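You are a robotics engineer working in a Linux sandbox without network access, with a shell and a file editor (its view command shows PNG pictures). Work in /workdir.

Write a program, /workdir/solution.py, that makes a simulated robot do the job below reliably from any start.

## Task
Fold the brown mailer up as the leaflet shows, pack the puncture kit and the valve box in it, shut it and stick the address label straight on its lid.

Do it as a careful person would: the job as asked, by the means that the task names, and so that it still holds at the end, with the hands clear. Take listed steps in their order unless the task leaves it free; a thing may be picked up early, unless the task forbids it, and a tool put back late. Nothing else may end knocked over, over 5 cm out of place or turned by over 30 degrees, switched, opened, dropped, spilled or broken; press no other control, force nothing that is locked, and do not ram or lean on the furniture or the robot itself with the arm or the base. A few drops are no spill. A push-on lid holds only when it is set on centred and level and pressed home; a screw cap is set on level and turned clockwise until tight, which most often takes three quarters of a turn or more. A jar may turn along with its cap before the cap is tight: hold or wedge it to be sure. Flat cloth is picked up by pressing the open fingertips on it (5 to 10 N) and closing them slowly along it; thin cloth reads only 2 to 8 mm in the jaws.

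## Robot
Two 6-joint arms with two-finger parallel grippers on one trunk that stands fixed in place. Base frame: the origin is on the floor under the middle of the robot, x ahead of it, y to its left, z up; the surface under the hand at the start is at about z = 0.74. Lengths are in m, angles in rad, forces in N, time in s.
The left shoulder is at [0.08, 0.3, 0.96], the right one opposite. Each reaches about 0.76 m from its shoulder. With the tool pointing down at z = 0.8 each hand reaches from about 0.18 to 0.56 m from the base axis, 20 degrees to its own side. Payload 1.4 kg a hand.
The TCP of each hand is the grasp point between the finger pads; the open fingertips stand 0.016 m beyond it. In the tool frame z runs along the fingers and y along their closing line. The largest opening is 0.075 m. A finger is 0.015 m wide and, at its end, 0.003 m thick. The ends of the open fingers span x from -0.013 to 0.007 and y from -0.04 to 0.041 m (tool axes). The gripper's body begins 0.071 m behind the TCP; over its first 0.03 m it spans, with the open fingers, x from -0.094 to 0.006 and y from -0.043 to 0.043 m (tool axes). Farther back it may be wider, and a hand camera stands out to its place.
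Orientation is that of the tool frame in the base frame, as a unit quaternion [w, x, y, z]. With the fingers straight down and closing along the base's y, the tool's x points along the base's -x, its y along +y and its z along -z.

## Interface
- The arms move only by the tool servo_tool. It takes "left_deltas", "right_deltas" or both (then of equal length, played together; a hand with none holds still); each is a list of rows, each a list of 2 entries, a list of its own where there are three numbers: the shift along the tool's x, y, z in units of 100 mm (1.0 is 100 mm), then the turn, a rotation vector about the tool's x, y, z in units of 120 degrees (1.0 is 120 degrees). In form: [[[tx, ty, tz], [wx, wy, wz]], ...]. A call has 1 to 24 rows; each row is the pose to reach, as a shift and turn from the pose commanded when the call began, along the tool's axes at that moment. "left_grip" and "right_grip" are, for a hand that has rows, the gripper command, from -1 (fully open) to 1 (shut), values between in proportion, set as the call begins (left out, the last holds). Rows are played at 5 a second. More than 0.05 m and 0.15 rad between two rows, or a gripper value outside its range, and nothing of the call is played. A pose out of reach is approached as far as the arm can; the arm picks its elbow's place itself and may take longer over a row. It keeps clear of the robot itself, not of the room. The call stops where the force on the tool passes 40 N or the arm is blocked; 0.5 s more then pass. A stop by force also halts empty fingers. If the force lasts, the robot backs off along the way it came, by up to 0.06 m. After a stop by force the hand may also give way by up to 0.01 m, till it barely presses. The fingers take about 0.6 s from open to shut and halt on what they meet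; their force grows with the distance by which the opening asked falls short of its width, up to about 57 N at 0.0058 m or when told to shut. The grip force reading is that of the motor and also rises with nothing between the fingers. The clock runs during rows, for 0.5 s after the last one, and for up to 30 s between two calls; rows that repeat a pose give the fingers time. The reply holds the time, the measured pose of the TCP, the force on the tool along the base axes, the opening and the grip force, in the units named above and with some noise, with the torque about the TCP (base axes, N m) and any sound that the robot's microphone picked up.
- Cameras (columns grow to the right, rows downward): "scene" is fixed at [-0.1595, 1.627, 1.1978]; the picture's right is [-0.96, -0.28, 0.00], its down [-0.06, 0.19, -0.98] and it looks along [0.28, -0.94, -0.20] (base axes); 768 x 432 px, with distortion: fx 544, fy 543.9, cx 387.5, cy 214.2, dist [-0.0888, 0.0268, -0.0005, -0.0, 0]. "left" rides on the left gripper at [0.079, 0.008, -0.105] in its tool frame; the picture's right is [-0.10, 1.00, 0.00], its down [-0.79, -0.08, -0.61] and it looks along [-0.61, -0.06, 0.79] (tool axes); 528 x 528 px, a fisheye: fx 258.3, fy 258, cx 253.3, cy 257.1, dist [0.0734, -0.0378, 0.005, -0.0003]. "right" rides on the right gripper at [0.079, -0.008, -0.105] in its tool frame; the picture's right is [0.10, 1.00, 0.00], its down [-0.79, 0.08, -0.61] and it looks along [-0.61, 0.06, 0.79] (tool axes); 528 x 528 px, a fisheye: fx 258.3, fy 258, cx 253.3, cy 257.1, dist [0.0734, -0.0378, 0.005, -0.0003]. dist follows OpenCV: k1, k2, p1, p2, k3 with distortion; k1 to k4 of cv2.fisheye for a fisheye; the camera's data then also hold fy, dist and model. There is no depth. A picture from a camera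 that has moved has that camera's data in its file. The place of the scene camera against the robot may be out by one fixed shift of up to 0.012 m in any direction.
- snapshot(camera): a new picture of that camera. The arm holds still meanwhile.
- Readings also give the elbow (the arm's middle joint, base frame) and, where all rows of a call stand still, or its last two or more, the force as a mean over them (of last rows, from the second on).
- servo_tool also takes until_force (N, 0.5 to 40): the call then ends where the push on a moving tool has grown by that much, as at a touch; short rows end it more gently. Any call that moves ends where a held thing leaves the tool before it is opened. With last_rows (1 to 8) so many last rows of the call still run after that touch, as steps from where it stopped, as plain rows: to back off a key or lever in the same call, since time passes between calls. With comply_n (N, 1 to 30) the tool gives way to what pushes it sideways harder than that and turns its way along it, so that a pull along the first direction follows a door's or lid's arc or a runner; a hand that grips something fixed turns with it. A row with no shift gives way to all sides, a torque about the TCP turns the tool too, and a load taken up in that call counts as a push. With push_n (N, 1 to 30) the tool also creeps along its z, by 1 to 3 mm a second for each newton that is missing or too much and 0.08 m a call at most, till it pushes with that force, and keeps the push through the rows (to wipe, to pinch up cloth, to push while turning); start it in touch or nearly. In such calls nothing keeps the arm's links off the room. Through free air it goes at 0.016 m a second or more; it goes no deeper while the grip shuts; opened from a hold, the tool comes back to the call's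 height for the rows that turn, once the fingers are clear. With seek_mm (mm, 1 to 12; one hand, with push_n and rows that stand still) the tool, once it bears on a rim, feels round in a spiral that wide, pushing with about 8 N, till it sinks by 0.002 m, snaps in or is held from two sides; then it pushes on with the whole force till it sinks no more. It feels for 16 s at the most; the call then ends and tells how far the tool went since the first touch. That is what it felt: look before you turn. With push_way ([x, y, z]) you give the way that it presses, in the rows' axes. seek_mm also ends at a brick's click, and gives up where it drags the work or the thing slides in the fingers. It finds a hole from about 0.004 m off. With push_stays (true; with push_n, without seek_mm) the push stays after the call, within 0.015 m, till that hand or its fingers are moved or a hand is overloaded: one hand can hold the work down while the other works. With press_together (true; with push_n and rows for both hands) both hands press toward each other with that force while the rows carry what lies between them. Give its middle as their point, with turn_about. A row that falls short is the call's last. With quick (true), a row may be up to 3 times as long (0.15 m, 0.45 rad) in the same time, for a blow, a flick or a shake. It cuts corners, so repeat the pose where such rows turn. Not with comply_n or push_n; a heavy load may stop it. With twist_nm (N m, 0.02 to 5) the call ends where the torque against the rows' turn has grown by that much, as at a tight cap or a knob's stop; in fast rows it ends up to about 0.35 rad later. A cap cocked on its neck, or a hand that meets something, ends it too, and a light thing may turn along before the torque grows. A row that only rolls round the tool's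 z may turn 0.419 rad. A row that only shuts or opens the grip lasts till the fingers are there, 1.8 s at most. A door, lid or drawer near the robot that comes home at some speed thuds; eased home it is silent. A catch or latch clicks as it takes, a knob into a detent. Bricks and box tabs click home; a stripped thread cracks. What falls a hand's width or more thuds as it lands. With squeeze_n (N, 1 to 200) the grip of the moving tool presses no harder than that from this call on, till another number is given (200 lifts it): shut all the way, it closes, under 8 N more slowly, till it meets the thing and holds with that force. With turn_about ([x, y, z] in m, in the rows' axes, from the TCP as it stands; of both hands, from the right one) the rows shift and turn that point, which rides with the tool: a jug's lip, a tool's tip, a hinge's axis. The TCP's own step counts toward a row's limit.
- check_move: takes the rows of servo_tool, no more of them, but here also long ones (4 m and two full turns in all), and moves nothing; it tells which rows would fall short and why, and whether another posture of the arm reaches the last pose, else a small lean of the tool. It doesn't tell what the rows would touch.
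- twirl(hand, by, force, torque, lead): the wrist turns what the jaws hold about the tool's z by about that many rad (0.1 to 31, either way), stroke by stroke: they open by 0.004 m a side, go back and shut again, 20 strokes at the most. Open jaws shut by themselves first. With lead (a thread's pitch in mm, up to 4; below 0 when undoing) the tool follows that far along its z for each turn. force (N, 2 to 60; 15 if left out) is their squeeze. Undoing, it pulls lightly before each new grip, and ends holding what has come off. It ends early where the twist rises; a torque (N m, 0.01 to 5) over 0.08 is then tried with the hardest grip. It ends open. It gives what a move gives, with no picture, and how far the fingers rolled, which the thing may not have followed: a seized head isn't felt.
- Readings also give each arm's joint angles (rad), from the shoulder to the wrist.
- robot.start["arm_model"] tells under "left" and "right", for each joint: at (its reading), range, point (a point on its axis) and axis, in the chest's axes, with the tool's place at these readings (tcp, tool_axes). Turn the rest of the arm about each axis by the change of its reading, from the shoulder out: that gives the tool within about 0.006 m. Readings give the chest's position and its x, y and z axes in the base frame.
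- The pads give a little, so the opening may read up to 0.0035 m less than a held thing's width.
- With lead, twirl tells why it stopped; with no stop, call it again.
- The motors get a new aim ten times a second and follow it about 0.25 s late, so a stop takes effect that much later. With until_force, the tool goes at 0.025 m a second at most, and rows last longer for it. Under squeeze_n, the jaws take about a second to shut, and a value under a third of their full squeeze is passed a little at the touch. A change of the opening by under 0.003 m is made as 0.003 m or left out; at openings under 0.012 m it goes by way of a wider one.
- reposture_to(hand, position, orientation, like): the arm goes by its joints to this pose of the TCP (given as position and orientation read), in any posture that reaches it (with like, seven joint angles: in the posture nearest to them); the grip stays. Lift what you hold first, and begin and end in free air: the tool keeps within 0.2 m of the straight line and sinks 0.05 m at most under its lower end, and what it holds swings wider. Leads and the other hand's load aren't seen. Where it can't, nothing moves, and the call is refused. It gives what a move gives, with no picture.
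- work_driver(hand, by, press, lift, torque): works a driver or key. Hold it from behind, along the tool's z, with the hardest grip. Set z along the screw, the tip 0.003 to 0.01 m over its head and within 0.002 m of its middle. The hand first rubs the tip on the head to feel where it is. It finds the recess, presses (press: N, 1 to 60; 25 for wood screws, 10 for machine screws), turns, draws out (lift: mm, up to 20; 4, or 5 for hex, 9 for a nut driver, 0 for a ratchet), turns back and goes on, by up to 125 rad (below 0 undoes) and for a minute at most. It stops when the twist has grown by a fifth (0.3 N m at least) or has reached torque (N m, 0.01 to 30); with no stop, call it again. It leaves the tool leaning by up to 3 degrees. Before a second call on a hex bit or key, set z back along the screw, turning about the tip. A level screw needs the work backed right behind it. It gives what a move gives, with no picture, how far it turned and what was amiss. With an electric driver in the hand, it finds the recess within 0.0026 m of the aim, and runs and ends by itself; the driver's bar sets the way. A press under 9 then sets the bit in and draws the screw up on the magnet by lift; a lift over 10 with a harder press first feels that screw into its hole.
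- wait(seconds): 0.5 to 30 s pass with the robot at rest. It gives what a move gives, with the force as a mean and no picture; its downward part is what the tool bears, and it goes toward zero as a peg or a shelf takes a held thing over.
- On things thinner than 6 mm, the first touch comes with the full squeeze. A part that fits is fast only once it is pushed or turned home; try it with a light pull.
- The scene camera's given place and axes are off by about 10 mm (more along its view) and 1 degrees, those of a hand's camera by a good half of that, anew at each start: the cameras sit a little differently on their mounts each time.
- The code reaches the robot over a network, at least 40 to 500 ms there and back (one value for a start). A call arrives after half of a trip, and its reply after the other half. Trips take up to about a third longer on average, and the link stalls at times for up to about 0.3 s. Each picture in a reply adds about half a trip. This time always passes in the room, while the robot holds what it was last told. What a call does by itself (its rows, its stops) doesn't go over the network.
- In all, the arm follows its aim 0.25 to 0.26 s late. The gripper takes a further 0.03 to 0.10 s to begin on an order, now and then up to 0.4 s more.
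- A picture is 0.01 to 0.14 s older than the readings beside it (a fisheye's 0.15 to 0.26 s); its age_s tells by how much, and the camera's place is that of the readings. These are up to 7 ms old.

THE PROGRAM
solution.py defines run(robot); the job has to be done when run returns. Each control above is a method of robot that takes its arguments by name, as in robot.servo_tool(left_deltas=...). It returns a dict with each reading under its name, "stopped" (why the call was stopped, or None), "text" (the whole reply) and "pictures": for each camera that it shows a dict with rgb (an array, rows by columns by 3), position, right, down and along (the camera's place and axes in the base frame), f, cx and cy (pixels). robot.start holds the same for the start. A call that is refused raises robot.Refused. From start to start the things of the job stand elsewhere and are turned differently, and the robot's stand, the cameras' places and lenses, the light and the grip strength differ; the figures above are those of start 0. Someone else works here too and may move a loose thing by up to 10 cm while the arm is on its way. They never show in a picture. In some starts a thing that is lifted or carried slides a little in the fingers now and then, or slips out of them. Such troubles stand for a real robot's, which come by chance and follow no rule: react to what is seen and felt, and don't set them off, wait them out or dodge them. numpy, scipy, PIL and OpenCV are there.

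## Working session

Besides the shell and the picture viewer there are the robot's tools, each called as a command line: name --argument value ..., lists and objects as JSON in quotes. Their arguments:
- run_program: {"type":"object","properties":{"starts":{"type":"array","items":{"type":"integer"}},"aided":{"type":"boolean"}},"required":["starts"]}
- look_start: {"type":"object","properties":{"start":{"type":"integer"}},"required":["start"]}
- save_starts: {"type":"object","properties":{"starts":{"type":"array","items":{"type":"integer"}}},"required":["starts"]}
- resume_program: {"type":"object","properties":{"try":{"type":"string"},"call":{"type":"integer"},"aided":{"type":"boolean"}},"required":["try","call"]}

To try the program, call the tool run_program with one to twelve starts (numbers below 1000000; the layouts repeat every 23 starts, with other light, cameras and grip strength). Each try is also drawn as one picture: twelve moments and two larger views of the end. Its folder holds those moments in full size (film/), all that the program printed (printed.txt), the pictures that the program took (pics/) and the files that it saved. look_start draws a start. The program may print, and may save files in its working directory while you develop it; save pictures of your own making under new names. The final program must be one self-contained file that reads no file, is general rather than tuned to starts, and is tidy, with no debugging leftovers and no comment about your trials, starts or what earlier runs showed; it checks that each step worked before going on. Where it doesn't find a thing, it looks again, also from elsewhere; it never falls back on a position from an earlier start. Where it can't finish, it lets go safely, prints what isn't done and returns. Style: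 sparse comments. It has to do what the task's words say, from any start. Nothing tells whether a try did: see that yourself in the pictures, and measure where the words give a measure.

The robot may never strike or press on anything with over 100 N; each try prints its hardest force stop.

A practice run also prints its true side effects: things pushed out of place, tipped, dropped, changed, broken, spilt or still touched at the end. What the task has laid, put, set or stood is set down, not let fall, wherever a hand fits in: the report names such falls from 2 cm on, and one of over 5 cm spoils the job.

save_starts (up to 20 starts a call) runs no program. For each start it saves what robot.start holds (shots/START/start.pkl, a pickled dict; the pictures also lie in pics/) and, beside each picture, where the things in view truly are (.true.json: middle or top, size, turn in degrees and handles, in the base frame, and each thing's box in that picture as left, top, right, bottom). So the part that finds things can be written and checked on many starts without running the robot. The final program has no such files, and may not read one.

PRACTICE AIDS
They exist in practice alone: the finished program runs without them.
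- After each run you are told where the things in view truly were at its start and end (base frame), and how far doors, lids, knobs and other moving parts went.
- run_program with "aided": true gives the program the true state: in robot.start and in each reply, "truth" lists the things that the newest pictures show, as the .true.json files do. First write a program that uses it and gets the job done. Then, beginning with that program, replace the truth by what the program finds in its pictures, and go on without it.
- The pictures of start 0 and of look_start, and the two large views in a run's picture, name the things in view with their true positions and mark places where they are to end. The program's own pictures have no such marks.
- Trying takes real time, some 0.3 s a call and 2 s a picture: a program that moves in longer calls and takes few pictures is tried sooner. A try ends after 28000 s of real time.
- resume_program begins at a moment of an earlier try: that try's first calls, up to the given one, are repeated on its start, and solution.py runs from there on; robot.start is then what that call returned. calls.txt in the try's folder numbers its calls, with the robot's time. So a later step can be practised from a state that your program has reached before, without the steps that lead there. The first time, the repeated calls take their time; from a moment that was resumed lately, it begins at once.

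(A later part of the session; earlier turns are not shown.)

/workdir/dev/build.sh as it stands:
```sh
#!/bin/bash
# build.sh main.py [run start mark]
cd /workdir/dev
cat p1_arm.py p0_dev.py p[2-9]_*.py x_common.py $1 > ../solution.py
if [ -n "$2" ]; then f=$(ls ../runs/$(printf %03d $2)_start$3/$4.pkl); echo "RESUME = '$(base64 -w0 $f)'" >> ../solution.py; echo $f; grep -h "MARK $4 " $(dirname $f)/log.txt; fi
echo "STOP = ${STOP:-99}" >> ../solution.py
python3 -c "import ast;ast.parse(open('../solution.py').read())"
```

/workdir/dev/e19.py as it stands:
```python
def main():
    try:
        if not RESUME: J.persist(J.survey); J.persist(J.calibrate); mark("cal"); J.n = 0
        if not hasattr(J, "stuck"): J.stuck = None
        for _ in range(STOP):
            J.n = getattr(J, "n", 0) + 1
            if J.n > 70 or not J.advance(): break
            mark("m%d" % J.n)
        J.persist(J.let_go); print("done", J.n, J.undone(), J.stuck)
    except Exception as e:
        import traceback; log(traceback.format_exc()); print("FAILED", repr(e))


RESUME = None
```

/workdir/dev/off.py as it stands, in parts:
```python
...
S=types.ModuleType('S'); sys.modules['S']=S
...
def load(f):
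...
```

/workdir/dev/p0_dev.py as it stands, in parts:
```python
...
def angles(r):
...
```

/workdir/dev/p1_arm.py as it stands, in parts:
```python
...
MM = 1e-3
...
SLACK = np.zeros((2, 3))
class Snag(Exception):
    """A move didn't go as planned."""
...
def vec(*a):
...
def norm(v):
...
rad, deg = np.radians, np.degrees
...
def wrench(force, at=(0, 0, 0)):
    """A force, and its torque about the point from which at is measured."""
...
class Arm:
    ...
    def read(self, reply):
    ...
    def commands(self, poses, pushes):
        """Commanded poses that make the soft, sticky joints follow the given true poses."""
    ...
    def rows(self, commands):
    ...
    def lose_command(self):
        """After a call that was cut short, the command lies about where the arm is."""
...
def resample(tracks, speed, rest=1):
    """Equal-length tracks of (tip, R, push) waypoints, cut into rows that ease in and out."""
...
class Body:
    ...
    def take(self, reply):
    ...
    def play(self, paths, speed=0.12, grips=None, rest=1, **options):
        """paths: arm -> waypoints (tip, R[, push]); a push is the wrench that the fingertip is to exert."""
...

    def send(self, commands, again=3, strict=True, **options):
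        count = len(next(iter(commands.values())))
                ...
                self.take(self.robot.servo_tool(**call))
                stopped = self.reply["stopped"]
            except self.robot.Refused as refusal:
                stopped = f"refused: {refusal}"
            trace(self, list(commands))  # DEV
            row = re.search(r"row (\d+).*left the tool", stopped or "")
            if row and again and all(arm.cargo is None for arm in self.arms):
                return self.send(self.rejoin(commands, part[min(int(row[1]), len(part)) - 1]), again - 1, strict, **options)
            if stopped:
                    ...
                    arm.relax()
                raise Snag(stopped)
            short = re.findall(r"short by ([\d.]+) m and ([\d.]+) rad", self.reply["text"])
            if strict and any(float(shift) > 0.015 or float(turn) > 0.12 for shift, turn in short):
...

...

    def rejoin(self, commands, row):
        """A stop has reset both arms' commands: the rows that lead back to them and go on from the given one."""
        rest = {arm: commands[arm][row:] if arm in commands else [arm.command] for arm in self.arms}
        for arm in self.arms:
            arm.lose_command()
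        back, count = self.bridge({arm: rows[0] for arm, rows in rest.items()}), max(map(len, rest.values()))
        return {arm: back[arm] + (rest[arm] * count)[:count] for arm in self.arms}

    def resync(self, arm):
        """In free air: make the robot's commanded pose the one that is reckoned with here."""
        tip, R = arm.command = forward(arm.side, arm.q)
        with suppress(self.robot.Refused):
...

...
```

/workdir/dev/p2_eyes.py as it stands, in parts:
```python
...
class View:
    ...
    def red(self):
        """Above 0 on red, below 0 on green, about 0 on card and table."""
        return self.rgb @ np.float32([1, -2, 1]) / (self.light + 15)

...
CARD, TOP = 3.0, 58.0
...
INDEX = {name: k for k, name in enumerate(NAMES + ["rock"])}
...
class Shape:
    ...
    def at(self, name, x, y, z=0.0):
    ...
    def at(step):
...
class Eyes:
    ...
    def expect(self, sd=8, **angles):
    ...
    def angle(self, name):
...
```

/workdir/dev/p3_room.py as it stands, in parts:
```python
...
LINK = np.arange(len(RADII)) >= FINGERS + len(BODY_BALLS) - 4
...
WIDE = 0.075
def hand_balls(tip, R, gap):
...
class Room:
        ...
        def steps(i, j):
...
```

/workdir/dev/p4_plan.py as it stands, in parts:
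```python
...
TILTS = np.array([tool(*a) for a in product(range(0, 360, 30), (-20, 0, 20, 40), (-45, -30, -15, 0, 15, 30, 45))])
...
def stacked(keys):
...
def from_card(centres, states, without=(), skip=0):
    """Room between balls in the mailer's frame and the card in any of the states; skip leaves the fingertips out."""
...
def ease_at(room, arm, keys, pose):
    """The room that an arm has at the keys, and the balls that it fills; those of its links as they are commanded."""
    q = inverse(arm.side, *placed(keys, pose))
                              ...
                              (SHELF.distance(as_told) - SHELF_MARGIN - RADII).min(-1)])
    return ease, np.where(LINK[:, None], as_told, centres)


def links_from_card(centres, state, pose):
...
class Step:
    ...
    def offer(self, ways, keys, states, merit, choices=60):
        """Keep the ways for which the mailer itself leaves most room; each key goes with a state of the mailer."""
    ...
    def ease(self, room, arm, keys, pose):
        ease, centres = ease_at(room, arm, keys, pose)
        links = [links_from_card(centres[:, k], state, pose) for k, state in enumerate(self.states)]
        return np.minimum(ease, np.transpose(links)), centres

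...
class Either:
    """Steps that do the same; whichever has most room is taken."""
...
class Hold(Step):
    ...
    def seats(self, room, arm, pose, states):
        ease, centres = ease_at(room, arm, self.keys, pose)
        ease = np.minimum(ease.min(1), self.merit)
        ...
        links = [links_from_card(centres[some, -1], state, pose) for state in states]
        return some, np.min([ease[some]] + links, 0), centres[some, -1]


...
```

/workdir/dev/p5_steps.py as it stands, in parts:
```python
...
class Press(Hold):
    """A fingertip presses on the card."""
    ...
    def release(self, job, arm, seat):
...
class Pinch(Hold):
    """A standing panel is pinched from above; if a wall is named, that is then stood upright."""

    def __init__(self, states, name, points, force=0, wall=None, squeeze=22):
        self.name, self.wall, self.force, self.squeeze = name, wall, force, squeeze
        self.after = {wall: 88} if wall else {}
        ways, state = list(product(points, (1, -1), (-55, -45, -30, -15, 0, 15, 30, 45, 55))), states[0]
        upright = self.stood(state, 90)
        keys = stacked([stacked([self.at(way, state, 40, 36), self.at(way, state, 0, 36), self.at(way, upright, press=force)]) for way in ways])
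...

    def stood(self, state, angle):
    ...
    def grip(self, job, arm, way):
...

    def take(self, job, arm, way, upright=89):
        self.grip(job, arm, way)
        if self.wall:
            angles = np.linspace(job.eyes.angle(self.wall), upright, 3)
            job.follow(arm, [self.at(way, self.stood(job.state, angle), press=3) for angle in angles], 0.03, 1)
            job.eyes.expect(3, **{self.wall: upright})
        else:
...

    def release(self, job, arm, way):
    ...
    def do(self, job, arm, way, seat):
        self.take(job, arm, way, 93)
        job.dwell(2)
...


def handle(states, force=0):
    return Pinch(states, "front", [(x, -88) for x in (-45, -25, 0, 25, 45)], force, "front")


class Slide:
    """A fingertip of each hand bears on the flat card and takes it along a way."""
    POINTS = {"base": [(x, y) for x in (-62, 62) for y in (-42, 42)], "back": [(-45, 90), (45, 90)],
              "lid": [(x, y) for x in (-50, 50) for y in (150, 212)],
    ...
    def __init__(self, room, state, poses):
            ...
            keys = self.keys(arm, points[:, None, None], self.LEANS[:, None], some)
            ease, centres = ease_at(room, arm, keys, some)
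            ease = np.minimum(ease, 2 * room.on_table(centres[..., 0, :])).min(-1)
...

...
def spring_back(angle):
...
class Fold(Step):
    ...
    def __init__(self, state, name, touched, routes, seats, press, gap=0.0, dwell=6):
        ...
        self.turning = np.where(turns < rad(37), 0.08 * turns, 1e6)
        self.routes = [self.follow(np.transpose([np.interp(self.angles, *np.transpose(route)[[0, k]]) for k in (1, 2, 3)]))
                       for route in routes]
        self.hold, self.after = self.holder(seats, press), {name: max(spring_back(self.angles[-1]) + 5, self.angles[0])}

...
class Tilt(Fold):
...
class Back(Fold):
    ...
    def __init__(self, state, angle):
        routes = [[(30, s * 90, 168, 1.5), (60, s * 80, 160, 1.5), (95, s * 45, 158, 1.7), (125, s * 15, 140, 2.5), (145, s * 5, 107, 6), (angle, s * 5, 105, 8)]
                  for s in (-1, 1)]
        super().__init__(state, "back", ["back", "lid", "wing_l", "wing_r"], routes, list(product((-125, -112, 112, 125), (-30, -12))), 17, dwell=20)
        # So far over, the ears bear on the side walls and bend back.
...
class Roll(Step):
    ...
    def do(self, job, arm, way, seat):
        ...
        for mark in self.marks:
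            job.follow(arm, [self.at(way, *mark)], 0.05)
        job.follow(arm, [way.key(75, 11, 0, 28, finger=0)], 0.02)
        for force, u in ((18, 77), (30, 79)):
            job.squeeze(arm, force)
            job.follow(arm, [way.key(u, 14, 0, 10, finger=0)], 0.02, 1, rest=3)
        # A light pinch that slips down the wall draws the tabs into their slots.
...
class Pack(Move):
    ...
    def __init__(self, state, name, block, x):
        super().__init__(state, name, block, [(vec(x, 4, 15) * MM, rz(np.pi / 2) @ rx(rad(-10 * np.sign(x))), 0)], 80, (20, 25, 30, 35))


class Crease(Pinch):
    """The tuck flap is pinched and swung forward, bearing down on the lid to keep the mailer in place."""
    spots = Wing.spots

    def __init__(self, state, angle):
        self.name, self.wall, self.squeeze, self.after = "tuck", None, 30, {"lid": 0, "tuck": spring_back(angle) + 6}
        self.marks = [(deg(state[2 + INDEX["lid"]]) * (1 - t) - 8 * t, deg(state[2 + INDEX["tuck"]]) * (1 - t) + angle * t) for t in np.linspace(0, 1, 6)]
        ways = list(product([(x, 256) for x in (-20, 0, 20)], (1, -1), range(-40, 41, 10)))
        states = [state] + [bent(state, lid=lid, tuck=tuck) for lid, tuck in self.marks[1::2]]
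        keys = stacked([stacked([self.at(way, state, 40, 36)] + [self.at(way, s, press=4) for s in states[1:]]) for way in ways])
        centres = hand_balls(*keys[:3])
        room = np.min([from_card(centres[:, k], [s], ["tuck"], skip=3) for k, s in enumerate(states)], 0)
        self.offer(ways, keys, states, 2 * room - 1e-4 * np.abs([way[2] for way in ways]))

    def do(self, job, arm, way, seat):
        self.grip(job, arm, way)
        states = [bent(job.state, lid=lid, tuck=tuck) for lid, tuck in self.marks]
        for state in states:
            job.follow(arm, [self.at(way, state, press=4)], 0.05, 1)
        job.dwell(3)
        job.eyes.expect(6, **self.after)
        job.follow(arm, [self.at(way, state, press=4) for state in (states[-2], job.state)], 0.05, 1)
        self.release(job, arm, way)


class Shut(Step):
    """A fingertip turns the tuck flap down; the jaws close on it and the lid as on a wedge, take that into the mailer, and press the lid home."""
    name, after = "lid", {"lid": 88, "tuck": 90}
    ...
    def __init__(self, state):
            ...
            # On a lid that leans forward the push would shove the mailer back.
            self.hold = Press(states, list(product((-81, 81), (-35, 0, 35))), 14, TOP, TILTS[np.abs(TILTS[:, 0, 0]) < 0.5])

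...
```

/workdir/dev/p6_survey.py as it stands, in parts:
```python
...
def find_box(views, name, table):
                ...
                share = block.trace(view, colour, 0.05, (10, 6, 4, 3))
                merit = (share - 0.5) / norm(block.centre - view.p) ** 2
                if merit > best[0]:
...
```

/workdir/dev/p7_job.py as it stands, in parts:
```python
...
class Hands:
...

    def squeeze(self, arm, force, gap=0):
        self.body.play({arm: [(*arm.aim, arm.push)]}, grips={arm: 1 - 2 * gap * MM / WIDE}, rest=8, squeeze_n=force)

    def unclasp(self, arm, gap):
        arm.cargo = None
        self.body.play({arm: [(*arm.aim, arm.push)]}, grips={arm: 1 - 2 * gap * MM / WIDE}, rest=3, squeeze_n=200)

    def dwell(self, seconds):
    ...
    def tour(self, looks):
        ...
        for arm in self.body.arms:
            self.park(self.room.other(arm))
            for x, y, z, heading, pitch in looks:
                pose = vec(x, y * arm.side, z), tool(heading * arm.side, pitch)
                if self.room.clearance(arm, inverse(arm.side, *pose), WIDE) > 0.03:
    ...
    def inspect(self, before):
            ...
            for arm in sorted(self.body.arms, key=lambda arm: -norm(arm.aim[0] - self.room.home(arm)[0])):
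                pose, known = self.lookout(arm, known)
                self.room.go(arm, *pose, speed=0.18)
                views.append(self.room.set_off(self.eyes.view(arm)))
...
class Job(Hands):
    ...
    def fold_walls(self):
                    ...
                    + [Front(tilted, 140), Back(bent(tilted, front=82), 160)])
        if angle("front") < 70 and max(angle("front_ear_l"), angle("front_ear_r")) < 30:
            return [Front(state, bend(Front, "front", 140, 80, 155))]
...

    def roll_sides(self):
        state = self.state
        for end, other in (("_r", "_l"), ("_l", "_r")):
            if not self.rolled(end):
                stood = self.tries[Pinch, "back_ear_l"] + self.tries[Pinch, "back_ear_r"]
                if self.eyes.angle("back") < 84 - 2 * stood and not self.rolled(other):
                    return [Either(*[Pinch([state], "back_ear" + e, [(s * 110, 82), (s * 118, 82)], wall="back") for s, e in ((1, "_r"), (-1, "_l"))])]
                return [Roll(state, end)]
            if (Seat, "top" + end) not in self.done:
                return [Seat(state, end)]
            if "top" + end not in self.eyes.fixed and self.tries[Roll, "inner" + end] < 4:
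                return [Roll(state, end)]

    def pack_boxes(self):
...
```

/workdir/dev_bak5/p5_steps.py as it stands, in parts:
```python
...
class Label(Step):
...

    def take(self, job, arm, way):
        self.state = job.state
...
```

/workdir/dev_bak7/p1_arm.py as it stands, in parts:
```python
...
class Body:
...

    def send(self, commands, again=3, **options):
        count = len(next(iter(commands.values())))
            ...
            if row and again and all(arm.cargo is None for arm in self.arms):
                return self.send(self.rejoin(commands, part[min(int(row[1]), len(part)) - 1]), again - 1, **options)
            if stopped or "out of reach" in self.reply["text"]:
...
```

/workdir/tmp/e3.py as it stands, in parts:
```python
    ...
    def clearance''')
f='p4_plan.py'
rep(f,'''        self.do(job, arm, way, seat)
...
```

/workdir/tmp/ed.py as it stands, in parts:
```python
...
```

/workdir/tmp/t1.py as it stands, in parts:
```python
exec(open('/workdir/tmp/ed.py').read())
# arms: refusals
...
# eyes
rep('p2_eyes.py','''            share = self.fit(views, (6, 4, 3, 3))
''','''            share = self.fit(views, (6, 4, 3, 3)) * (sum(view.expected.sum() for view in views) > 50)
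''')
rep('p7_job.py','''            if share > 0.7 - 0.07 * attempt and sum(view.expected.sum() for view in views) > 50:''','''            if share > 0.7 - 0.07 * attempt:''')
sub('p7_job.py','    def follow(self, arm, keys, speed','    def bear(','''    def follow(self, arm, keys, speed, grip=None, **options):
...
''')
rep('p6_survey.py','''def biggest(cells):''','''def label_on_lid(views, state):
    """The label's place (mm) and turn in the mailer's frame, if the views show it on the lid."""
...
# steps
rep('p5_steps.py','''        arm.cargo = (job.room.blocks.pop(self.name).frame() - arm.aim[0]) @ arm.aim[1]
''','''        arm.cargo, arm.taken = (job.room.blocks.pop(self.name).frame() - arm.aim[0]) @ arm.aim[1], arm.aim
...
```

```bash
cd /workdir/runs; for s in 3 8 0; do echo start $s; awk '{ if (match($0,/ back=-?[0-9]+/)) b=substr($0,RSTART,RLENGTH); if (match($0,/ lid=-?[0-9]+/)) l=substr($0,RSTART,RLENGTH);  if (match($0,/ front=-?[0-9]+/)) f=substr($0,RSTART,RLENGTH); if ($1=="PLAN" && $2!="aside") printf "%s %s [%s%s%s]\n", $2, $3, f, b, l }' 076_start$s/log.txt | sed -n '/^Back/,/^Pack/p' | tr '\n' ';'; echo; done; awk '/PLAN Back/{f=1} /SEEN/{f=0} f' 076_start8/log.txt | grep -v "snap\|route" | cut -c1-130 | sed 's/  */ /g' | tail -32
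```

```text
start 3
Back back [ front=80 back=33];Carry 20.2 [ front=80 back=90 lid=2];Ear front_ear_l [ front=77 back=89 lid=1];Ear front_ear_r [ front=73 back=89 lid=1];Ear back_ear_l [ front=73 back=89 lid=1];Carry 30.0 [ front=73 back=79 lid=1];Ear back_ear_r [ front=72 back=79 lid=1];Pinch back_ear_r [ front=72 back=75 lid=1];Roll inner_r [ front=72 back=91 lid=1];Seat top_r [ front=88 back=88 lid=1];Roll inner_l [ front=88 back=88 lid=1];Seat top_l [ front=90 back=89 lid=0];Pack puncture [ front=90 back=89 lid=0];
start 8
Back back [ front=80 back=34];Ear front_ear_l [ front=71 back=96 lid=6];Carry 15.9 [ front=71 back=96 lid=6];Carry 16.4 [ front=72 back=95 lid=6];Ear front_ear_r [ front=72 back=94 lid=6];Ear back_ear_l [ front=65 back=94 lid=6];Carry 28.9 [ front=65 back=87 lid=5];Ear back_ear_r [ front=66 back=87 lid=5];Pinch back_ear_l [ front=66 back=83 lid=5];Carry 30.0 [ front=66 back=92 lid=5];Roll inner_r [ front=65 back=92 lid=5];Seat top_r [ front=90 back=88 lid=4];Roll inner_l [ front=90 back=88 lid=4];Seat top_l [ front=90 back=89 lid=4];Pack puncture [ front=90 back=89 lid=4];
start 0
Back back [ front=80 back=30];Carry 19.4 [ front=64 back=100 lid=8];Front front [ front=64 back=99 lid=7];Ear front_ear_l [ front=74 back=89 lid=7];Ear front_ear_l [ front=74 back=88 lid=7];Ear front_ear_r [ front=73 back=87 lid=7];Carry 27.5 [ front=72 back=87 lid=7];Ear back_ear_l [ front=72 back=87 lid=6];Carry 30.0 [ front=72 back=84 lid=6];Ear back_ear_r [ front=72 back=84 lid=6];Pinch back_ear_r [ front=72 back=81 lid=6];Carry 27.3 [ front=72 back=91 lid=6];Roll inner_r [ front=73 back=91 lid=6];Seat top_r [ front=88 back=90 lid=6];Carry 27.1 [ front=88 back=90 lid=6];Roll inner_l [ front=89 back=90 lid=6];Carry 23.5 [ front=90 back=90 lid=5];Roll inner_l [ front=90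 back=90 lid=5];Seat top_l [ front=90 back=90 lid=5];Pack puncture [ front=90 back=90 lid=5];
165 l [-129.5 -7.5 13.3] e [-0.4 0.3 -1.1] F [ 2. -2. 1.] g 0.0/35 
166 l [-129.5 -2.5 11. ] e [-0.4 5.3 6.6] F [-1. -2. 17.] g 0.0/35 w[ 2.2 -1. 0.1] mailer=(371, 126, 742, -142, 0)
167 r [ 90.8 182.7 32.3] e [-2. 1.6 1. ] F [ 2. -2. 0.] g 0.0/39 
168 r [ 90.9 181.6 31.6] e [-1.9 0.5 0.3] F [ 2. -1. 1.] g 0.0/39 
 fit 0.73 [142] off [4.5 2.5] -0.6 {}
170 r [ 93.7 180.1 28.1] e [ 0.9 -0.9 -3.2] F [-1. 2. -1.] g 0.0/39 
171 r [ 92.7 180.2 32.3] e [-0.1 -0.8 1. ] F [-2. 2. 0.] g 0.0/39 
172 r [ 87.4 166.5 36.3] e [-0.7 -0.4 3. ] F [-1. 2. -1.] g 0.0/39 mailer=(371, 126, 741, -142, 0) back=35
173 r [ 80.2 139.5 68.8] e [-2.1 -2.8 3.1] F [-2. 0. -2.] g 0.0/39 mailer=(371, 126, 742, -142, 0) wing_r=1 lid=1 back=53
 bear 1.5
174 r [ 67.3 105.6 90.8] e [-2.5 3. 0.1] F [ 0. 2. -1.] g 0.0/39 mailer=(371, 126, 744, -142, 2) wing_r=2 outer_l=2 lid=3 ba
 bear 0.7
175 r [51.8 75. 96.7] e [-0. 2.7 -1.3] F [2. 1. 0.] g 0.0/40 mailer=(370, 126, 742, -142, 0) outer_l=0 back_ear_l=-1 back=86
 bear 1.3
176 r [31.7 41.9 92. ] e [-2.1 -1.9 2.3] F [2. 1. 1.] g 0.0/39 lid=4 back=106
 bear 2.2
177 r [14. 20. 74.3] e [-1.9 -3. 3.6] F [2. 1. 2.] g 0.0/40 back=124
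 bear 2.5
178 r [ 9.8 10.9 47.4] e [ 3.3 -14.2 10.7] F [7. 3. 8.] g 0.0/39 w[-2.4 0.8 3.3] mailer=(370, 126, 741, -142, 0) back=141 lid=
 bear 5.4
179 r [ 3.2 7.3 42.9] e [ -1.8 -14.7 22.7] F [ 9. 4. 14.] g 0.0/39 w[-3.3 2.9 3.7] back=146 lid=18 back_ear_l=-18 back_ear_r=
 bear 7.9
180 r [ 2.2 6.2 42.2] e [ -2.8 -15.8 22. ] F [ 6. 4. 14.] g 0.0/39 w[-3.5 3.3 3.9] mailer=(370, 126, 741, -143, 0) back=148 l
 bear 10.1
182 r [ 67. 102.3 92.9] e [-2.7 -0.3 2.2] F [-3. 0. -2.] g 0.0/40 back_ear_r=-33 back_ear_l=-33 lid=6 back=96 front=71
183 r [ 94. 116. 119.6] e [-2.4 -0.3 2.3] F [-2. 0. -0.] g 0.0/39 
184 r [366.8 308.5 232.6] e [-1.8 0.6 2.6] F [ 1. -1. -2.] g 0.0/39 
185 l [-142.5 -26. 22.4] e [-0.7 1.7 -1.8] F [ 0. -0. -0.] g 0.0/34 mailer=(370, 126, 742, -143, 0)
186 l [-77.4 -55.8 120.9] e [-0.7 0.8 -1.5] F [-3. 0. -2.] g 0.0/34 
188 r [182.1 220.6 225.1] e [101.8 243.6 16.1] F [ 0. -0. 0.] g 0.0/39 w[ -6.6 -7.1 -65.8] 
189 r [ 80. -23.9 212.9] e [-0.3 -0.9 3.9] F [ 3. 2. -1.] g 0.0/40 
 amiss set() 0.9709762532981531
```

```bash
cd /workdir; cp -r dev dev_bak11; cat > tmp/e1.py <<'EOF'
exec(open('/workdir/tmp/ed.py').read())
# 1
rep('p1_arm.py','def send(self, commands, again=3, strict=True, **options):','def send(self, commands, again=3, **options):')
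rep('p1_arm.py','''stopped = self.reply["stopped"]
''','''stopped = self.reply["stopped"] or "out of reach" * ("out of reach" in self.reply["text"])
''')
rep('p1_arm.py','''part[min(int(row[1]), len(part)) - 1]), again - 1, strict, **options)''','''part[min(int(row[1]), len(part)) - 1]), again - 1, **options)''')
rep('p1_arm.py','stopped or "")','stopped)')
sub('p1_arm.py','            short = re.findall','    def resync','''
    def rejoin(self, commands, row):
        """A stop has reset both arms' commands: the rows that lead back to them and go on from the given one."""
        rest = [commands[arm][row:] if arm in commands else [arm.command] for arm in self.arms]
        for arm in self.arms:
            arm.lose_command()
        back = resample([[(*arm.command, SLACK), (*rows[0], SLACK)] for arm, rows in zip(self.arms, rest)], 0.06, 0)
        count = max(map(len, rest))
        return {arm: [row[:2] for row in lead] + (rows * count)[:count] for arm, lead, rows in zip(self.arms, back, rest)}

''')
# 2
rep('p7_job.py','''                pose, known = self.lookout(arm, known)
''','''                self.park(self.room.other(arm))
                pose, known = self.lookout(arm, known)
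''')
# 3
rep('p4_plan.py','''the balls that it fills; those of its links as they are commanded."""''','''the balls that it fills, and the same with its links where they are commanded to."""''')
rep('p4_plan.py','return ease, np.where(LINK','return ease, centres, np.where(LINK')
rep('p4_plan.py','''        ease, centres = ease_at(room, arm, keys, pose)
        links = [links_from_card(centres[:, k], state, pose) for k, state in enumerate(self.states)]
        return np.minimum(ease, np.transpose(links)), centres''','''        ease, centres, as_told = ease_at(room, arm, keys, pose)
        links = [links_from_card(centres[:, k], state, pose) for k, state in enumerate(self.states)]
        return np.minimum(ease, np.transpose(links)), as_told''')
rep('p4_plan.py','ease, centres = ease_at(room, arm, self.keys, pose)','ease, centres, as_told = ease_at(room, arm, self.keys, pose)')
rep('p4_plan.py','links, 0), centres[some, -1]','links, 0), as_told[some, -1]')
rep('p5_steps.py','ease, centres = ease_at(room, arm, keys, some)','ease, _, centres = ease_at(room, arm, keys, some)')
# 4
rep('p5_steps.py','(95, s * 45, 158, 1.7), (125, s * 15, 140, 2.5), (145, s * 5, 107, 6), (angle, s * 5, 105, 8)]','(95, s * 45, 155, 1.7), (122, s * 15, 124, 3.5), (140, s * 5, 94, 7), (angle, s * 5, 92, 9)]')
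rep('p5_steps.py','(-30, -12))), 17, dwell=20)','(-30, -12))), 22, dwell=20)')
rep('p5_steps.py','''that is then stood upright."""

    def __init__(self, states, name, points, force=0, wall=None, squeeze=22):
        self.name, self.wall, self.force, self.squeeze = name, wall, force, squeeze
        self.after = {wall: 88} if wall else {}''','''that is then brought to the angle."""

    def __init__(self, states, name, points, force=0, wall=None, angle=89, squeeze=22):
        self.name, self.wall, self.angle, self.force, self.squeeze = name, wall, angle, force, squeeze
        self.after = {wall: np.clip(angle, -2, 89)} if wall else {}''')
rep('p5_steps.py','upright = self.stood(state, 90)','upright = self.stood(state, angle)')
rep('p5_steps.py','def take(self, job, arm, way, upright=89):','def take(self, job, arm, way):')
rep('p5_steps.py','job.eyes.angle(self.wall), upright, 3)','job.eyes.angle(self.wall), self.angle, 3)')
rep('p5_steps.py','**{self.wall: upright})','**{self.wall: self.angle})')
rep('p5_steps.py','self.take(job, arm, way, 93)','self.take(job, arm, way)')
rep('p5_steps.py','''def handle(states, force=0):
    return Pinch(states, "front", [(x, -88) for x in (-45, -25, 0, 25, 45)], force, "front")
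''','''def handle(states, force=0):
    return Pinch(states, "front", [(x, -88) for x in (-45, -25, 0, 25, 45)], force, "front")


def on_side_wall(states):
    return Press(states, list(product((-81, 81), (-35, 0, 35))), 14, TOP, TILTS[np.abs(TILTS[:, 0, 0]) < 0.5])
''')
rep('p5_steps.py','self.hold = Press(states, list(product((-81, 81), (-35, 0, 35))), 14, TOP, TILTS[np.abs(TILTS[:, 0, 0]) < 0.5])','self.hold = on_side_wall(states)')
rep('p5_steps.py','''            job.follow(arm, [self.at(way, *mark)], 0.05)
''','''            job.follow(arm, [self.at(way, *mark)], 0.05)
            if mark[1] < 40 and norm(arm.tip - arm.aim[0]) > 0.014 * job.tries[Roll, self.name]:
                job.body.play({arm: [arm.pose]}, 0.04)
                raise Snag("the side won't come up")
''')
sub('p7_job.py','    def roll_sides','            if (Seat, "top"','''    def roll_sides(self):
        state, lid, back = self.state, self.eyes.angle("lid"), self.eyes.angle("back")
        for end, other in (("_r", "_l"), ("_l", "_r")):
            if not self.rolled(end):
                # The side has to pass in front of the lid's wing, and over the back wall's ear.
                if lid > 3.5 + 2 * (self.tries[Pinch, "tuck"] - self.tries[Roll, "inner" + end]):
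                    return [Pinch([state], "tuck", [(x, 256) for x in (-20, 0, 20)], wall="lid", angle=-12)]
                allowed = 2 * (self.tries[Pinch, "back_ear_l"] + self.tries[Pinch, "back_ear_r"])
                if not 84 - allowed < back < 93.5 - lid + allowed and not self.rolled(other):
                    return [Either(*[Pinch([state], "back_ear" + e, [(s * 110, 82), (s * 118, 82)], wall="back", angle=92 - max(lid, 0) if back < 88 else 85)
                                     for s, e in ((1, "_r"), (-1, "_l"))])]
                return [Roll(state, end)]
''')
# 5
rep('p5_steps.py','''        self.routes = [self.follow(np.transpose([np.interp(self.angles, *np.transpose(route)[[0, k]]) for k in (1, 2, 3)]))
                       for route in routes]''','''        # Till it yields again, a crease that has been bent before takes less force.
        share = np.minimum((self.angles - self.angles[0] + 16) / (0.54 * self.angles[0] + 16), 1)
        marks = [[np.interp(self.angles, *np.transpose(route)[[0, k]]) for k in (1, 2, 3)] for route in routes]
        self.routes = [self.follow(np.c_[x, y, share * force]) for x, y, force in marks]''')
rep('p7_job.py','angle("front") < 70 and','angle("front") < 60 and')
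# 6
sub('p5_steps.py','class Crease(Pinch)','class Shut','''class Crease(Pinch):
    """The tuck flap is pinched and swung forward, with a push back that spares the lid's crease."""
    spots = Wing.spots

    def __init__(self, state, angle):
        self.name, self.wall, self.squeeze, self.after = "tuck", None, 30, {"lid": 0, "tuck": spring_back(angle) + 6}
        self.marks = np.linspace(deg(state[[2 + INDEX["lid"], 2 + INDEX["tuck"]]]), (-3, angle), 6)
        ways = list(product([(x, 256) for x in (-20, 0, 20)], (1, -1), range(-40, 41, 10)))
        states = [state] + [bent(state, lid=lid, tuck=tuck) for lid, tuck in self.marks[1::2]]
        keys = stacked([stacked([self.at(way, state, 40, 36)] + [self.at(way, s) for s in states[1:]]) for way in ways])
        centres = hand_balls(*keys[:3])
        room = np.min([from_card(centres[:, k], [s], ["tuck"], skip=3) for k, s in enumerate(states)], 0)
        self.offer(ways, keys, states, 2 * room - 1e-4 * np.abs([way[2] for way in ways]))
        self.hold = on_side_wall(states)

    def do(self, job, arm, way, seat):
        self.grip(job, arm, way)
        keys = [self.at(way, bent(job.state, lid=lid, tuck=tuck))._replace(push=wrench((0, 1.2, -1.5))) for lid, tuck in self.marks]
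        for key in keys[1:]:
            job.follow(arm, [key], 0.05, 1)
        job.dwell(3)
        job.eyes.expect(6, **self.after)
        job.follow(arm, keys[-2:-1], 0.05, 1)
        self.release(job, arm, way)


''')
rep('p5_steps.py','vec(x, 4, 15)','vec(x, 6, 15)')
# 7
sub('p7_job.py','    def squeeze(','    def unclasp','''    def squeeze(self, arm, force, gap=0):
        for limit in (force, 1.5 * force):
            self.body.play({arm: [(*arm.aim, arm.push)]}, grips={arm: 1 - 2 * gap * MM / WIDE}, rest=8, squeeze_n=limit)
            if gap or arm.squeeze > force / 2:
                break

''')
# 8
rep('p2_eyes.py','''about 0 on card and table."""
        return self.rgb @ np.float32([1, -2, 1]) / (self.light + 15)''','''about 0 on card and table; card that glares mustn't pass for green."""
        red = self.rgb @ np.float32([1, -2, 1]) / (self.light + 15)
        return np.where(self.rgb[..., 0] * self.white[0] > 240, np.maximum(red, 0), red)''')
rep('p6_survey.py','merit = (share - 0.5)','merit = (share - 0.57)')
EOF
python3 tmp/e1.py && cd dev && ./build.sh e19.py && sed -n '/def send/,/def resync/p' p1_arm.py; cd ../runs; grep -h "g [0-9.]*/[0-9]* " 076_start{3,8}/log.txt | grep -o "g [0-9.]*/[0-9]*" | awk -F'[ /]' '$2>0.05 && $2<12 || $2>40 && $2<51 {print int($2) "/" $3}' | sort | uniq -c | sort -k2 -n | awk '{printf "%s:%s ", $2, $1}'
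```

```text
    def send(self, commands, again=3, **options):
        count = len(next(iter(commands.values())))
        for part in np.array_split(np.arange(count), -(-count // 24)):
            call = dict(options)
            for arm, poses in commands.items():
                call[arm.name + "_deltas"] = arm.rows([poses[k] for k in part])
                call[arm.name + "_grip"] = arm.grip
                arm.command = poses[part[-1]]
            try:
                self.take(self.robot.servo_tool(**call))
                stopped = self.reply["stopped"] or "out of reach" * ("out of reach" in self.reply["text"])
            except self.robot.Refused as refusal:
                stopped = f"refused: {refusal}"
            trace(self, list(commands))  # DEV
            row = re.search(r"row (\d+).*left the tool", stopped)
            if row and again and all(arm.cargo is None for arm in self.arms):
                return self.send(self.rejoin(commands, part[min(int(row[1]), len(part)) - 1]), again - 1, **options)
            if stopped:
                for arm in self.arms:
                    arm.lose_command()
                    arm.relax()
                raise Snag(stopped)

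    def rejoin(self, commands, row):
        """A stop has reset both arms' commands: the rows that lead back to them and go on from the given one."""
        rest = [commands[arm][row:] if arm in commands else [arm.command] for arm in self.arms]
        for arm in self.arms:
            arm.lose_command()
        back = resample([[(*arm.command, SLACK), (*rows[0], SLACK)] for arm, rows in zip(self.arms, rest)], 0.06, 0)
        count = max(map(len, rest))
        return {arm: [row[:2] for row in lead] + (rows * count)[:count] for arm, lead, rows in zip(self.arms, back, rest)}

    def resync(self, arm):
0/1:1 0/21:2 0/20:3 0/0:6 1/2:1 2/24:1 2/35:1 2/55:1 2/34:2 2/54:2 2/29:3 2/31:4 2/33:5 2/28:6 2/32:9 2/21:12 2/23:13 2/22:29 8/31:2 8/34:2 8/30:4 9/2:3 9/5:3 9/0:4 9/7:4 9/1:5 9/6:5 10/8:1 10/4:3 10/5:3 10/6:3 40/3:2 40/0:54 43/0:6 44/8:1 44/9:3 44/10:8 44/11:15 44/0:34 45/2:1 45/1:2 45/0:4 46/0:3 46/1:6 47/0:1 47/1:1 48/0:2 49/13:1 49/0:4 49/12:5 49/8:7 49/7:9 
```

```bash
cd /workdir/dev; for s in 0 3 8; do grep -E "MARK|PLAN" ../runs/076_start$s/log.txt | awk '/MARK/{m=$2 "@" $3} /PLAN (Back|Crease|Roll)/{printf "%s:%s:%s ", m, $2, $4}'; echo; done; cat > ../tmp/t1.py <<'EOF'
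exec(open('/workdir/dev/off.py').read())
import re
for s in (0,3,8):
    d=f'/workdir/runs/076_start{s}/'; m=None
    for l in open(d+'log.txt'):
        if l.startswith('MARK'): m=l.split()[1]
        if re.match('PLAN (Back|Crease|Roll)',l):
            J=load(d+m+'.pkl')[1]; S.J,S.B,S.E=J,J.body,J.eyes
            t=time.time(); steps=J.next_steps(); plan=steps[0].best(J.room,J.state)
            print(s,m,l.split()[1:4],'->',type(plan.step).__name__,plan.step.name,'%.1f'%(plan.score*1e3),plan.arm.name,S.describe(plan)[:110],'lid %.1f back %.1f'%(J.eyes.angle('lid'),J.eyes.angle('back')),'%.1fs'%(time.time()-t))
EOF
python3 ../tmp/t1.py
```

```text
m8@212:Back:11.9 m22@557:Roll:19.2 m25@642:Roll:20.5 m27@699:Roll:21.8 m34@896:Crease:27.7 
m10@253:Back:17.3 m18@463:Roll:22.1 m20@535:Roll:22.1 m27@738:Crease:13.7 
m6@161:Back:19.3 m17@430:Roll:20.8 m19@507:Roll:18.2 m26@718:Crease:16.2 
0 m8 ['Back', 'back', '11.9'] -> Back back 11.9 left 30/20/-45 30/20/-45 30/20/-45 30/20/-45 seat [125. -12.   3.] (60, 0, 30) lid -0.7 back 31.4 4.4s
0 m22 ['Roll', 'inner_r', '19.2'] -> Pinch tuck 29.0 left [(20, 256), -1, 45] seat  lid 5.9 back 91.2 0.1s
0 m25 ['Roll', 'inner_l', '20.5'] -> Pinch tuck 6.9 left [(20, 256), 1, 45] seat  lid 5.1 back 89.7 0.1s
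0 m27 ['Roll', 'inner_l', '21.8'] -> Pinch tuck 8.9 left [(20, 256), 1, 45] seat  lid 5.0 back 89.9 0.1s
0 m34 ['Crease', 'tuck', '27.7'] -> Crease tuck 18.1 right [(-20, 256), 1, -40] seat [-81.  40.  61.] (60, 40, -45) lid 4.6 back 89.9 0.5s
3 m10 ['Back', 'back', '17.3'] -> Back back 17.3 left 30/20/-45 30/20/-45 30/0/-45 30/0/-45 seat [-127.   -7.    6.] (90, 40, -30) lid -0.3 back 33.6 4.5s
3 m18 ['Roll', 'inner_r', '22.1'] -> Roll inner_r 22.1 right [1, -5, 30] seat [(-25, -88), 1, -45] lid 0.1 back 90.9 0.2s
3 m20 ['Roll', 'inner_l', '22.1'] -> Roll inner_l 22.1 left [-1, 5, 30] seat [(0, -88), -1, 45] lid -1.9 back 89.5 0.2s
3 m27 ['Crease', 'tuck', '13.7'] -> Crease tuck -0.9 right [(-20, 256), 1, -40] seat [-81.  40.  61.] (60, 40, -45) lid -1.1 back 89.5 0.4s
8 m6 ['Back', 'back', '19.3'] -> Back back 19.3 right 120/-20/45 90/-20/45 90/-20/45 90/-20/45 seat [-129.   -8.    4.] (120, 20, -45) lid -0.8 back 34.4 4.3s
8 m17 ['Roll', 'inner_r', '20.8'] -> Pinch back_ear_l 17.1 left [(-118, 82), -1, 45] seat  lid 2.9 back 93.1 0.1s
8 m19 ['Roll', 'inner_l', '18.2'] -> Roll inner_l 18.2 left [-1, 5, 40] seat [(0, -88), -1, 45] lid 1.5 back 89.7 0.3s
8 m26 ['Crease', 'tuck', '16.2'] -> Crease tuck 1.8 right [(-20, 256), 1, -40] seat [-81.  40.  61.] (60, 40, -45) lid 3.1 back 89.7 0.6s
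```

```bash
cd /workdir/dev; cat > ../tmp/t2.py <<'EOF'
exec(open('/workdir/dev/off.py').read())
J=load('/workdir/runs/076_start3/m27.pkl')[1]; S.J,S.B,S.E=J,J.body,J.eyes
print(J.state[:3]*(1e3,1e3,57.3))
step=J.next_steps()[0]
J.room.blocks.pop('feeder')
for yaw in (-135,-120,-105,-90,-75,-60,-45):
    print('yaw',yaw)
    for x in (0.33,0.36,0.39,0.42,0.46):
        print('  ',x,' '.join('%5.1f%s'%(p.score*1e3,p.arm.name[0]) for p in [step.best(J.room,S.vec(x,y,S.rad(yaw))) for y in (-0.12,-0.06,0,0.06,0.12,0.18)]))
EOF
python3 ../tmp/t2.py
```

```text
[355.3  26.3 -89.6]
yaw -135
   0.33   7.8r   8.0r   0.4r   9.6r   9.1r   5.2r
   0.36  24.7r  14.9r  18.8r  19.7r  14.8r  13.6r
   0.39  27.0r  27.5r  27.7r  27.8r  27.7r  21.3r
   0.42  26.4r  26.8r  27.3r  27.6r  26.8r  18.3r
   0.46  25.5r  26.2r  27.2r  27.0r  21.3r   7.3r
yaw -120
   0.33   8.7r   8.2r   9.4r   6.6r   4.0r   5.8r
   0.36  17.9r  18.8r  15.2r  11.3r  10.2r   5.8r
   0.39  20.6r  25.1r  26.9r  23.6r  24.1r  14.8r
   0.42  18.7r  23.5r  27.4r  27.2r  22.6r  10.9r
   0.46  17.4r  23.9r  26.4r  22.4r  13.6r   5.8r
yaw -105
   0.33   2.7l  -0.4l -11.6l -12.6r  -7.6r  -3.9r
   0.36   5.2l   8.3l  -0.2l   3.2r   4.5r   5.8r
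   0.39   5.2l  15.4r  19.0r  23.6r  18.9r   5.8r
   0.42   5.9r  15.0r  19.7r  21.4r  12.8r   5.8r
   0.46   8.5r  13.5r  17.8r  10.5r   5.8r   5.8r
yaw -90
   0.33 -12.4l -15.1l -20.6l -15.1r -12.4r  -9.3r
   0.36   7.5l   5.8l  -1.1r   5.8r   7.3r   5.2r
   0.39   5.5l  15.4l  12.4l  15.4r   5.5r   5.8r
   0.42   5.8l   6.5l  12.5l   6.2r   5.8r   5.8r
   0.46   5.8l   5.2l   5.5l   5.2r   5.8r   5.8r
yaw -75
   0.33  -7.8l -12.9l -11.6r  -0.2r   2.2r   4.6r
   0.36   4.4l   3.0l  -0.2r   8.3r   5.2r   5.2r
   0.39  19.1l  23.6l  19.0l  15.2l   5.2r   5.2r
   0.42  13.0l  21.5l  19.9l  15.0l   5.7l   5.5r
   0.46   5.8l  10.7l  17.9l  13.5l   8.5l   5.8r
yaw -60
   0.33   3.8l   6.9l   9.2l   8.1l   8.6l  10.5l
   0.36  10.2l  11.3l  15.5l  18.6l  17.8l  10.2l
   0.39  24.1l  23.6l  26.9l  24.9l  20.4l   8.4l
   0.42  22.9l  27.3l  27.6l  23.5l  18.5l  10.9l
   0.46  13.8l  22.6l  26.6l  24.1l  17.4l  13.5l
yaw -45
   0.33   9.1l   9.6l   0.4l   7.8l   7.6l  11.3l
   0.36  14.8l  19.7l  18.8l  14.8l  24.6l  19.3l
   0.39  27.7l  27.8l  27.7l  27.4l  27.0l  26.5l
   0.42  26.9l  27.7l  27.4l  26.8l  26.4l  23.3l
   0.46  21.6l  27.2l  27.2l  26.2l  25.5l  22.8l
```

```bash
cd /workdir/dev; cat > ../tmp/e1.py <<'EOF'
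exec(open('/workdir/tmp/ed.py').read())
rep('p5_steps.py','    spots = Wing.spots\n','    spots = [(0.4, 0.03, -120), (0.4, -0.03, -60)]\n')
rep('p7_job.py','if lid > 3.5 + 2','if lid > 3 + 2')
EOF
python3 ../tmp/e1.py; STOP=1 ./build.sh e19.py 76 8 m6
```

```text
../runs/076_start8/m6.pkl
MARK m6 161
```

resume_program --try "076_start8" --call 161 --aided true

```text
start 8: the program ran to its end; ended at 612 s after 47 calls; force stops 0; side effects: none; picture: runs/077_start8/film.png
truly, at the start (base frame, m): brown mailer middle [0.364, 0.071, 0.741], turned -108.0 degrees; puncture kit middle [0.308, 0.434, 0.748], turned -42.0 degrees; brown mailer inside top [0.368, 0.07, 0.743], turned -108.0 degrees; valve box middle [0.32, 0.325, 0.748], turned -172.0 degrees; address label middle [0.325, -0.232, 0.815], turned -127.0 degrees; brown mailer left front ear middle [0.313, 0.2, 0.741], turned to -0.0 degrees (shut 90.0, open 0.0); brown mailer right front ear middle [0.247, -0.003, 0.741], turned to -0.0 degrees (shut 90.0, open 0.0); brown mailer right wall top middle [0.32, -0.064, 0.741], turned to 0.0 degrees (shut 90.0, open 0.0); brown mailer right outer wall middle [0.329, -0.034, 0.741], turned to 0.0 degrees (shut 90.0, open 0.0); brown mailer right inner wall middle [0.311, -0.092, 0.741], turned to 0.0 degrees (shut 90.0, open 0.0); brown mailer left inner wall middle [0.417, 0.235, 0.741], turned to 0.0 degrees (shut 90.0, open 0.0); brown mailer left wall top middle [0.408, 0.206, 0.741], turned to 0.0 degrees (shut 90.0, open 0.0); brown mailer left outer wall middle [0.398, 0.177, 0.741], turned to 0.0 degrees (shut 90.0, open 0.0); brown mailer front wall middle [0.279, 0.099, 0.741], turned to 0.0 degrees (shut 90.0,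 open 0.0); brown mailer right back ear middle [0.414, -0.058, 0.741], turned to 0.0 degrees (shut 90.0, open 0.0); label feeder middle [0.345, -0.248, 0.777], turned -127.0 degrees
truly, at the end (base frame, m): brown mailer middle [0.448, 0.088, 0.829], turned -70.0 degrees; puncture kit middle [0.308, 0.434, 0.748], turned -42.0 degrees; brown mailer inside top [0.45, 0.089, 0.825], turned -70.0 degrees; valve box middle [0.426, 0.5, 0.748], turned -155.0 degrees; address label middle [0.325, -0.232, 0.815], turned -127.0 degrees; brown mailer left inner wall middle [0.387, 0.249, 0.83], turned to -0.0 degrees (shut 90.0, open 0.0); brown mailer left front ear middle [0.432, 0.196, 0.898], turned to -0.9 degrees (shut 90.0, open 0.0); brown mailer left wall top middle [0.398, 0.221, 0.83], turned to 0.5 degrees (shut 90.0, open 0.0); label feeder middle [0.345, -0.248, 0.777], turned -127.0 degrees; brown mailer left outer wall middle [0.409, 0.192, 0.83], turned to -1.4 degrees (shut 90.0, open 0.0); brown mailer left back ear middle [0.438, 0.197, 0.754], turned to -23.4 degrees (shut 90.0, open 0.0); brown mailer front wall middle [0.47, 0.096, 0.897], turned to 78.2 degrees (shut 90.0, open 0.0); brown mailer left lid wing middle [0.528, 0.216, 0.755], turned to 0.0 degrees (shut 90.0, open 0.0); brown mailer right inner wall middle [0.509, -0.073, 0.828], turned to -0.0 degrees (shut 90.0, open 0.0); brown mailer right wall top middle [0.498, -0.045, 0.828], turned to -0.0 degrees (shut 90.0, open 0.0); brown mailer right front ear middle [0.506, -0.005, 0.897], turned to -0.8 degrees (shut 90.0, open 0.0)
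truly, parts that move: brown mailer left front ear turns from 90 (shut) to 0 (open) degrees: -0 at the start, -5.3 to -0 on the way, -0.9 at the end; brown mailer right front ear turns from 90 (shut) to 0 (open) degrees: -0 at the start, -5.3 to -0 on the way, -0.8 at the end; brown mailer right wall top turns from 90 (shut) to 0 (open) degrees: 0 at the start, 0 to 0 on the way, -0 at the end; brown mailer right outer wall turns from 90 (shut) to 0 (open) degrees: 0 at the start, 0 to 1.6 on the way, 0.6 at the end; brown mailer right inner wall turns from 90 (shut) to 0 (open) degrees: 0 at the start, 0 to 0 on the way, -0 at the end; brown mailer left inner wall turns from 90 (shut) to 0 (open) degrees: 0 at the start, 0 to 0 on the way, -0 at the end; brown mailer left wall top turns from 90 (shut) to 0 (open) degrees: 0 at the start, 0 to 0.5 on the way, 0.5 at the end; brown mailer left outer wall turns from 90 (shut) to 0 (open) degrees: 0 at the start, -1.5 to 1.9 on the way, -1.4 at the end
done 7 ["the mailer isn't folded", "the puncture kit isn't packed", "the valve box isn't packed", "the lid isn't shut", "the label isn't stuck on straight"] None
```

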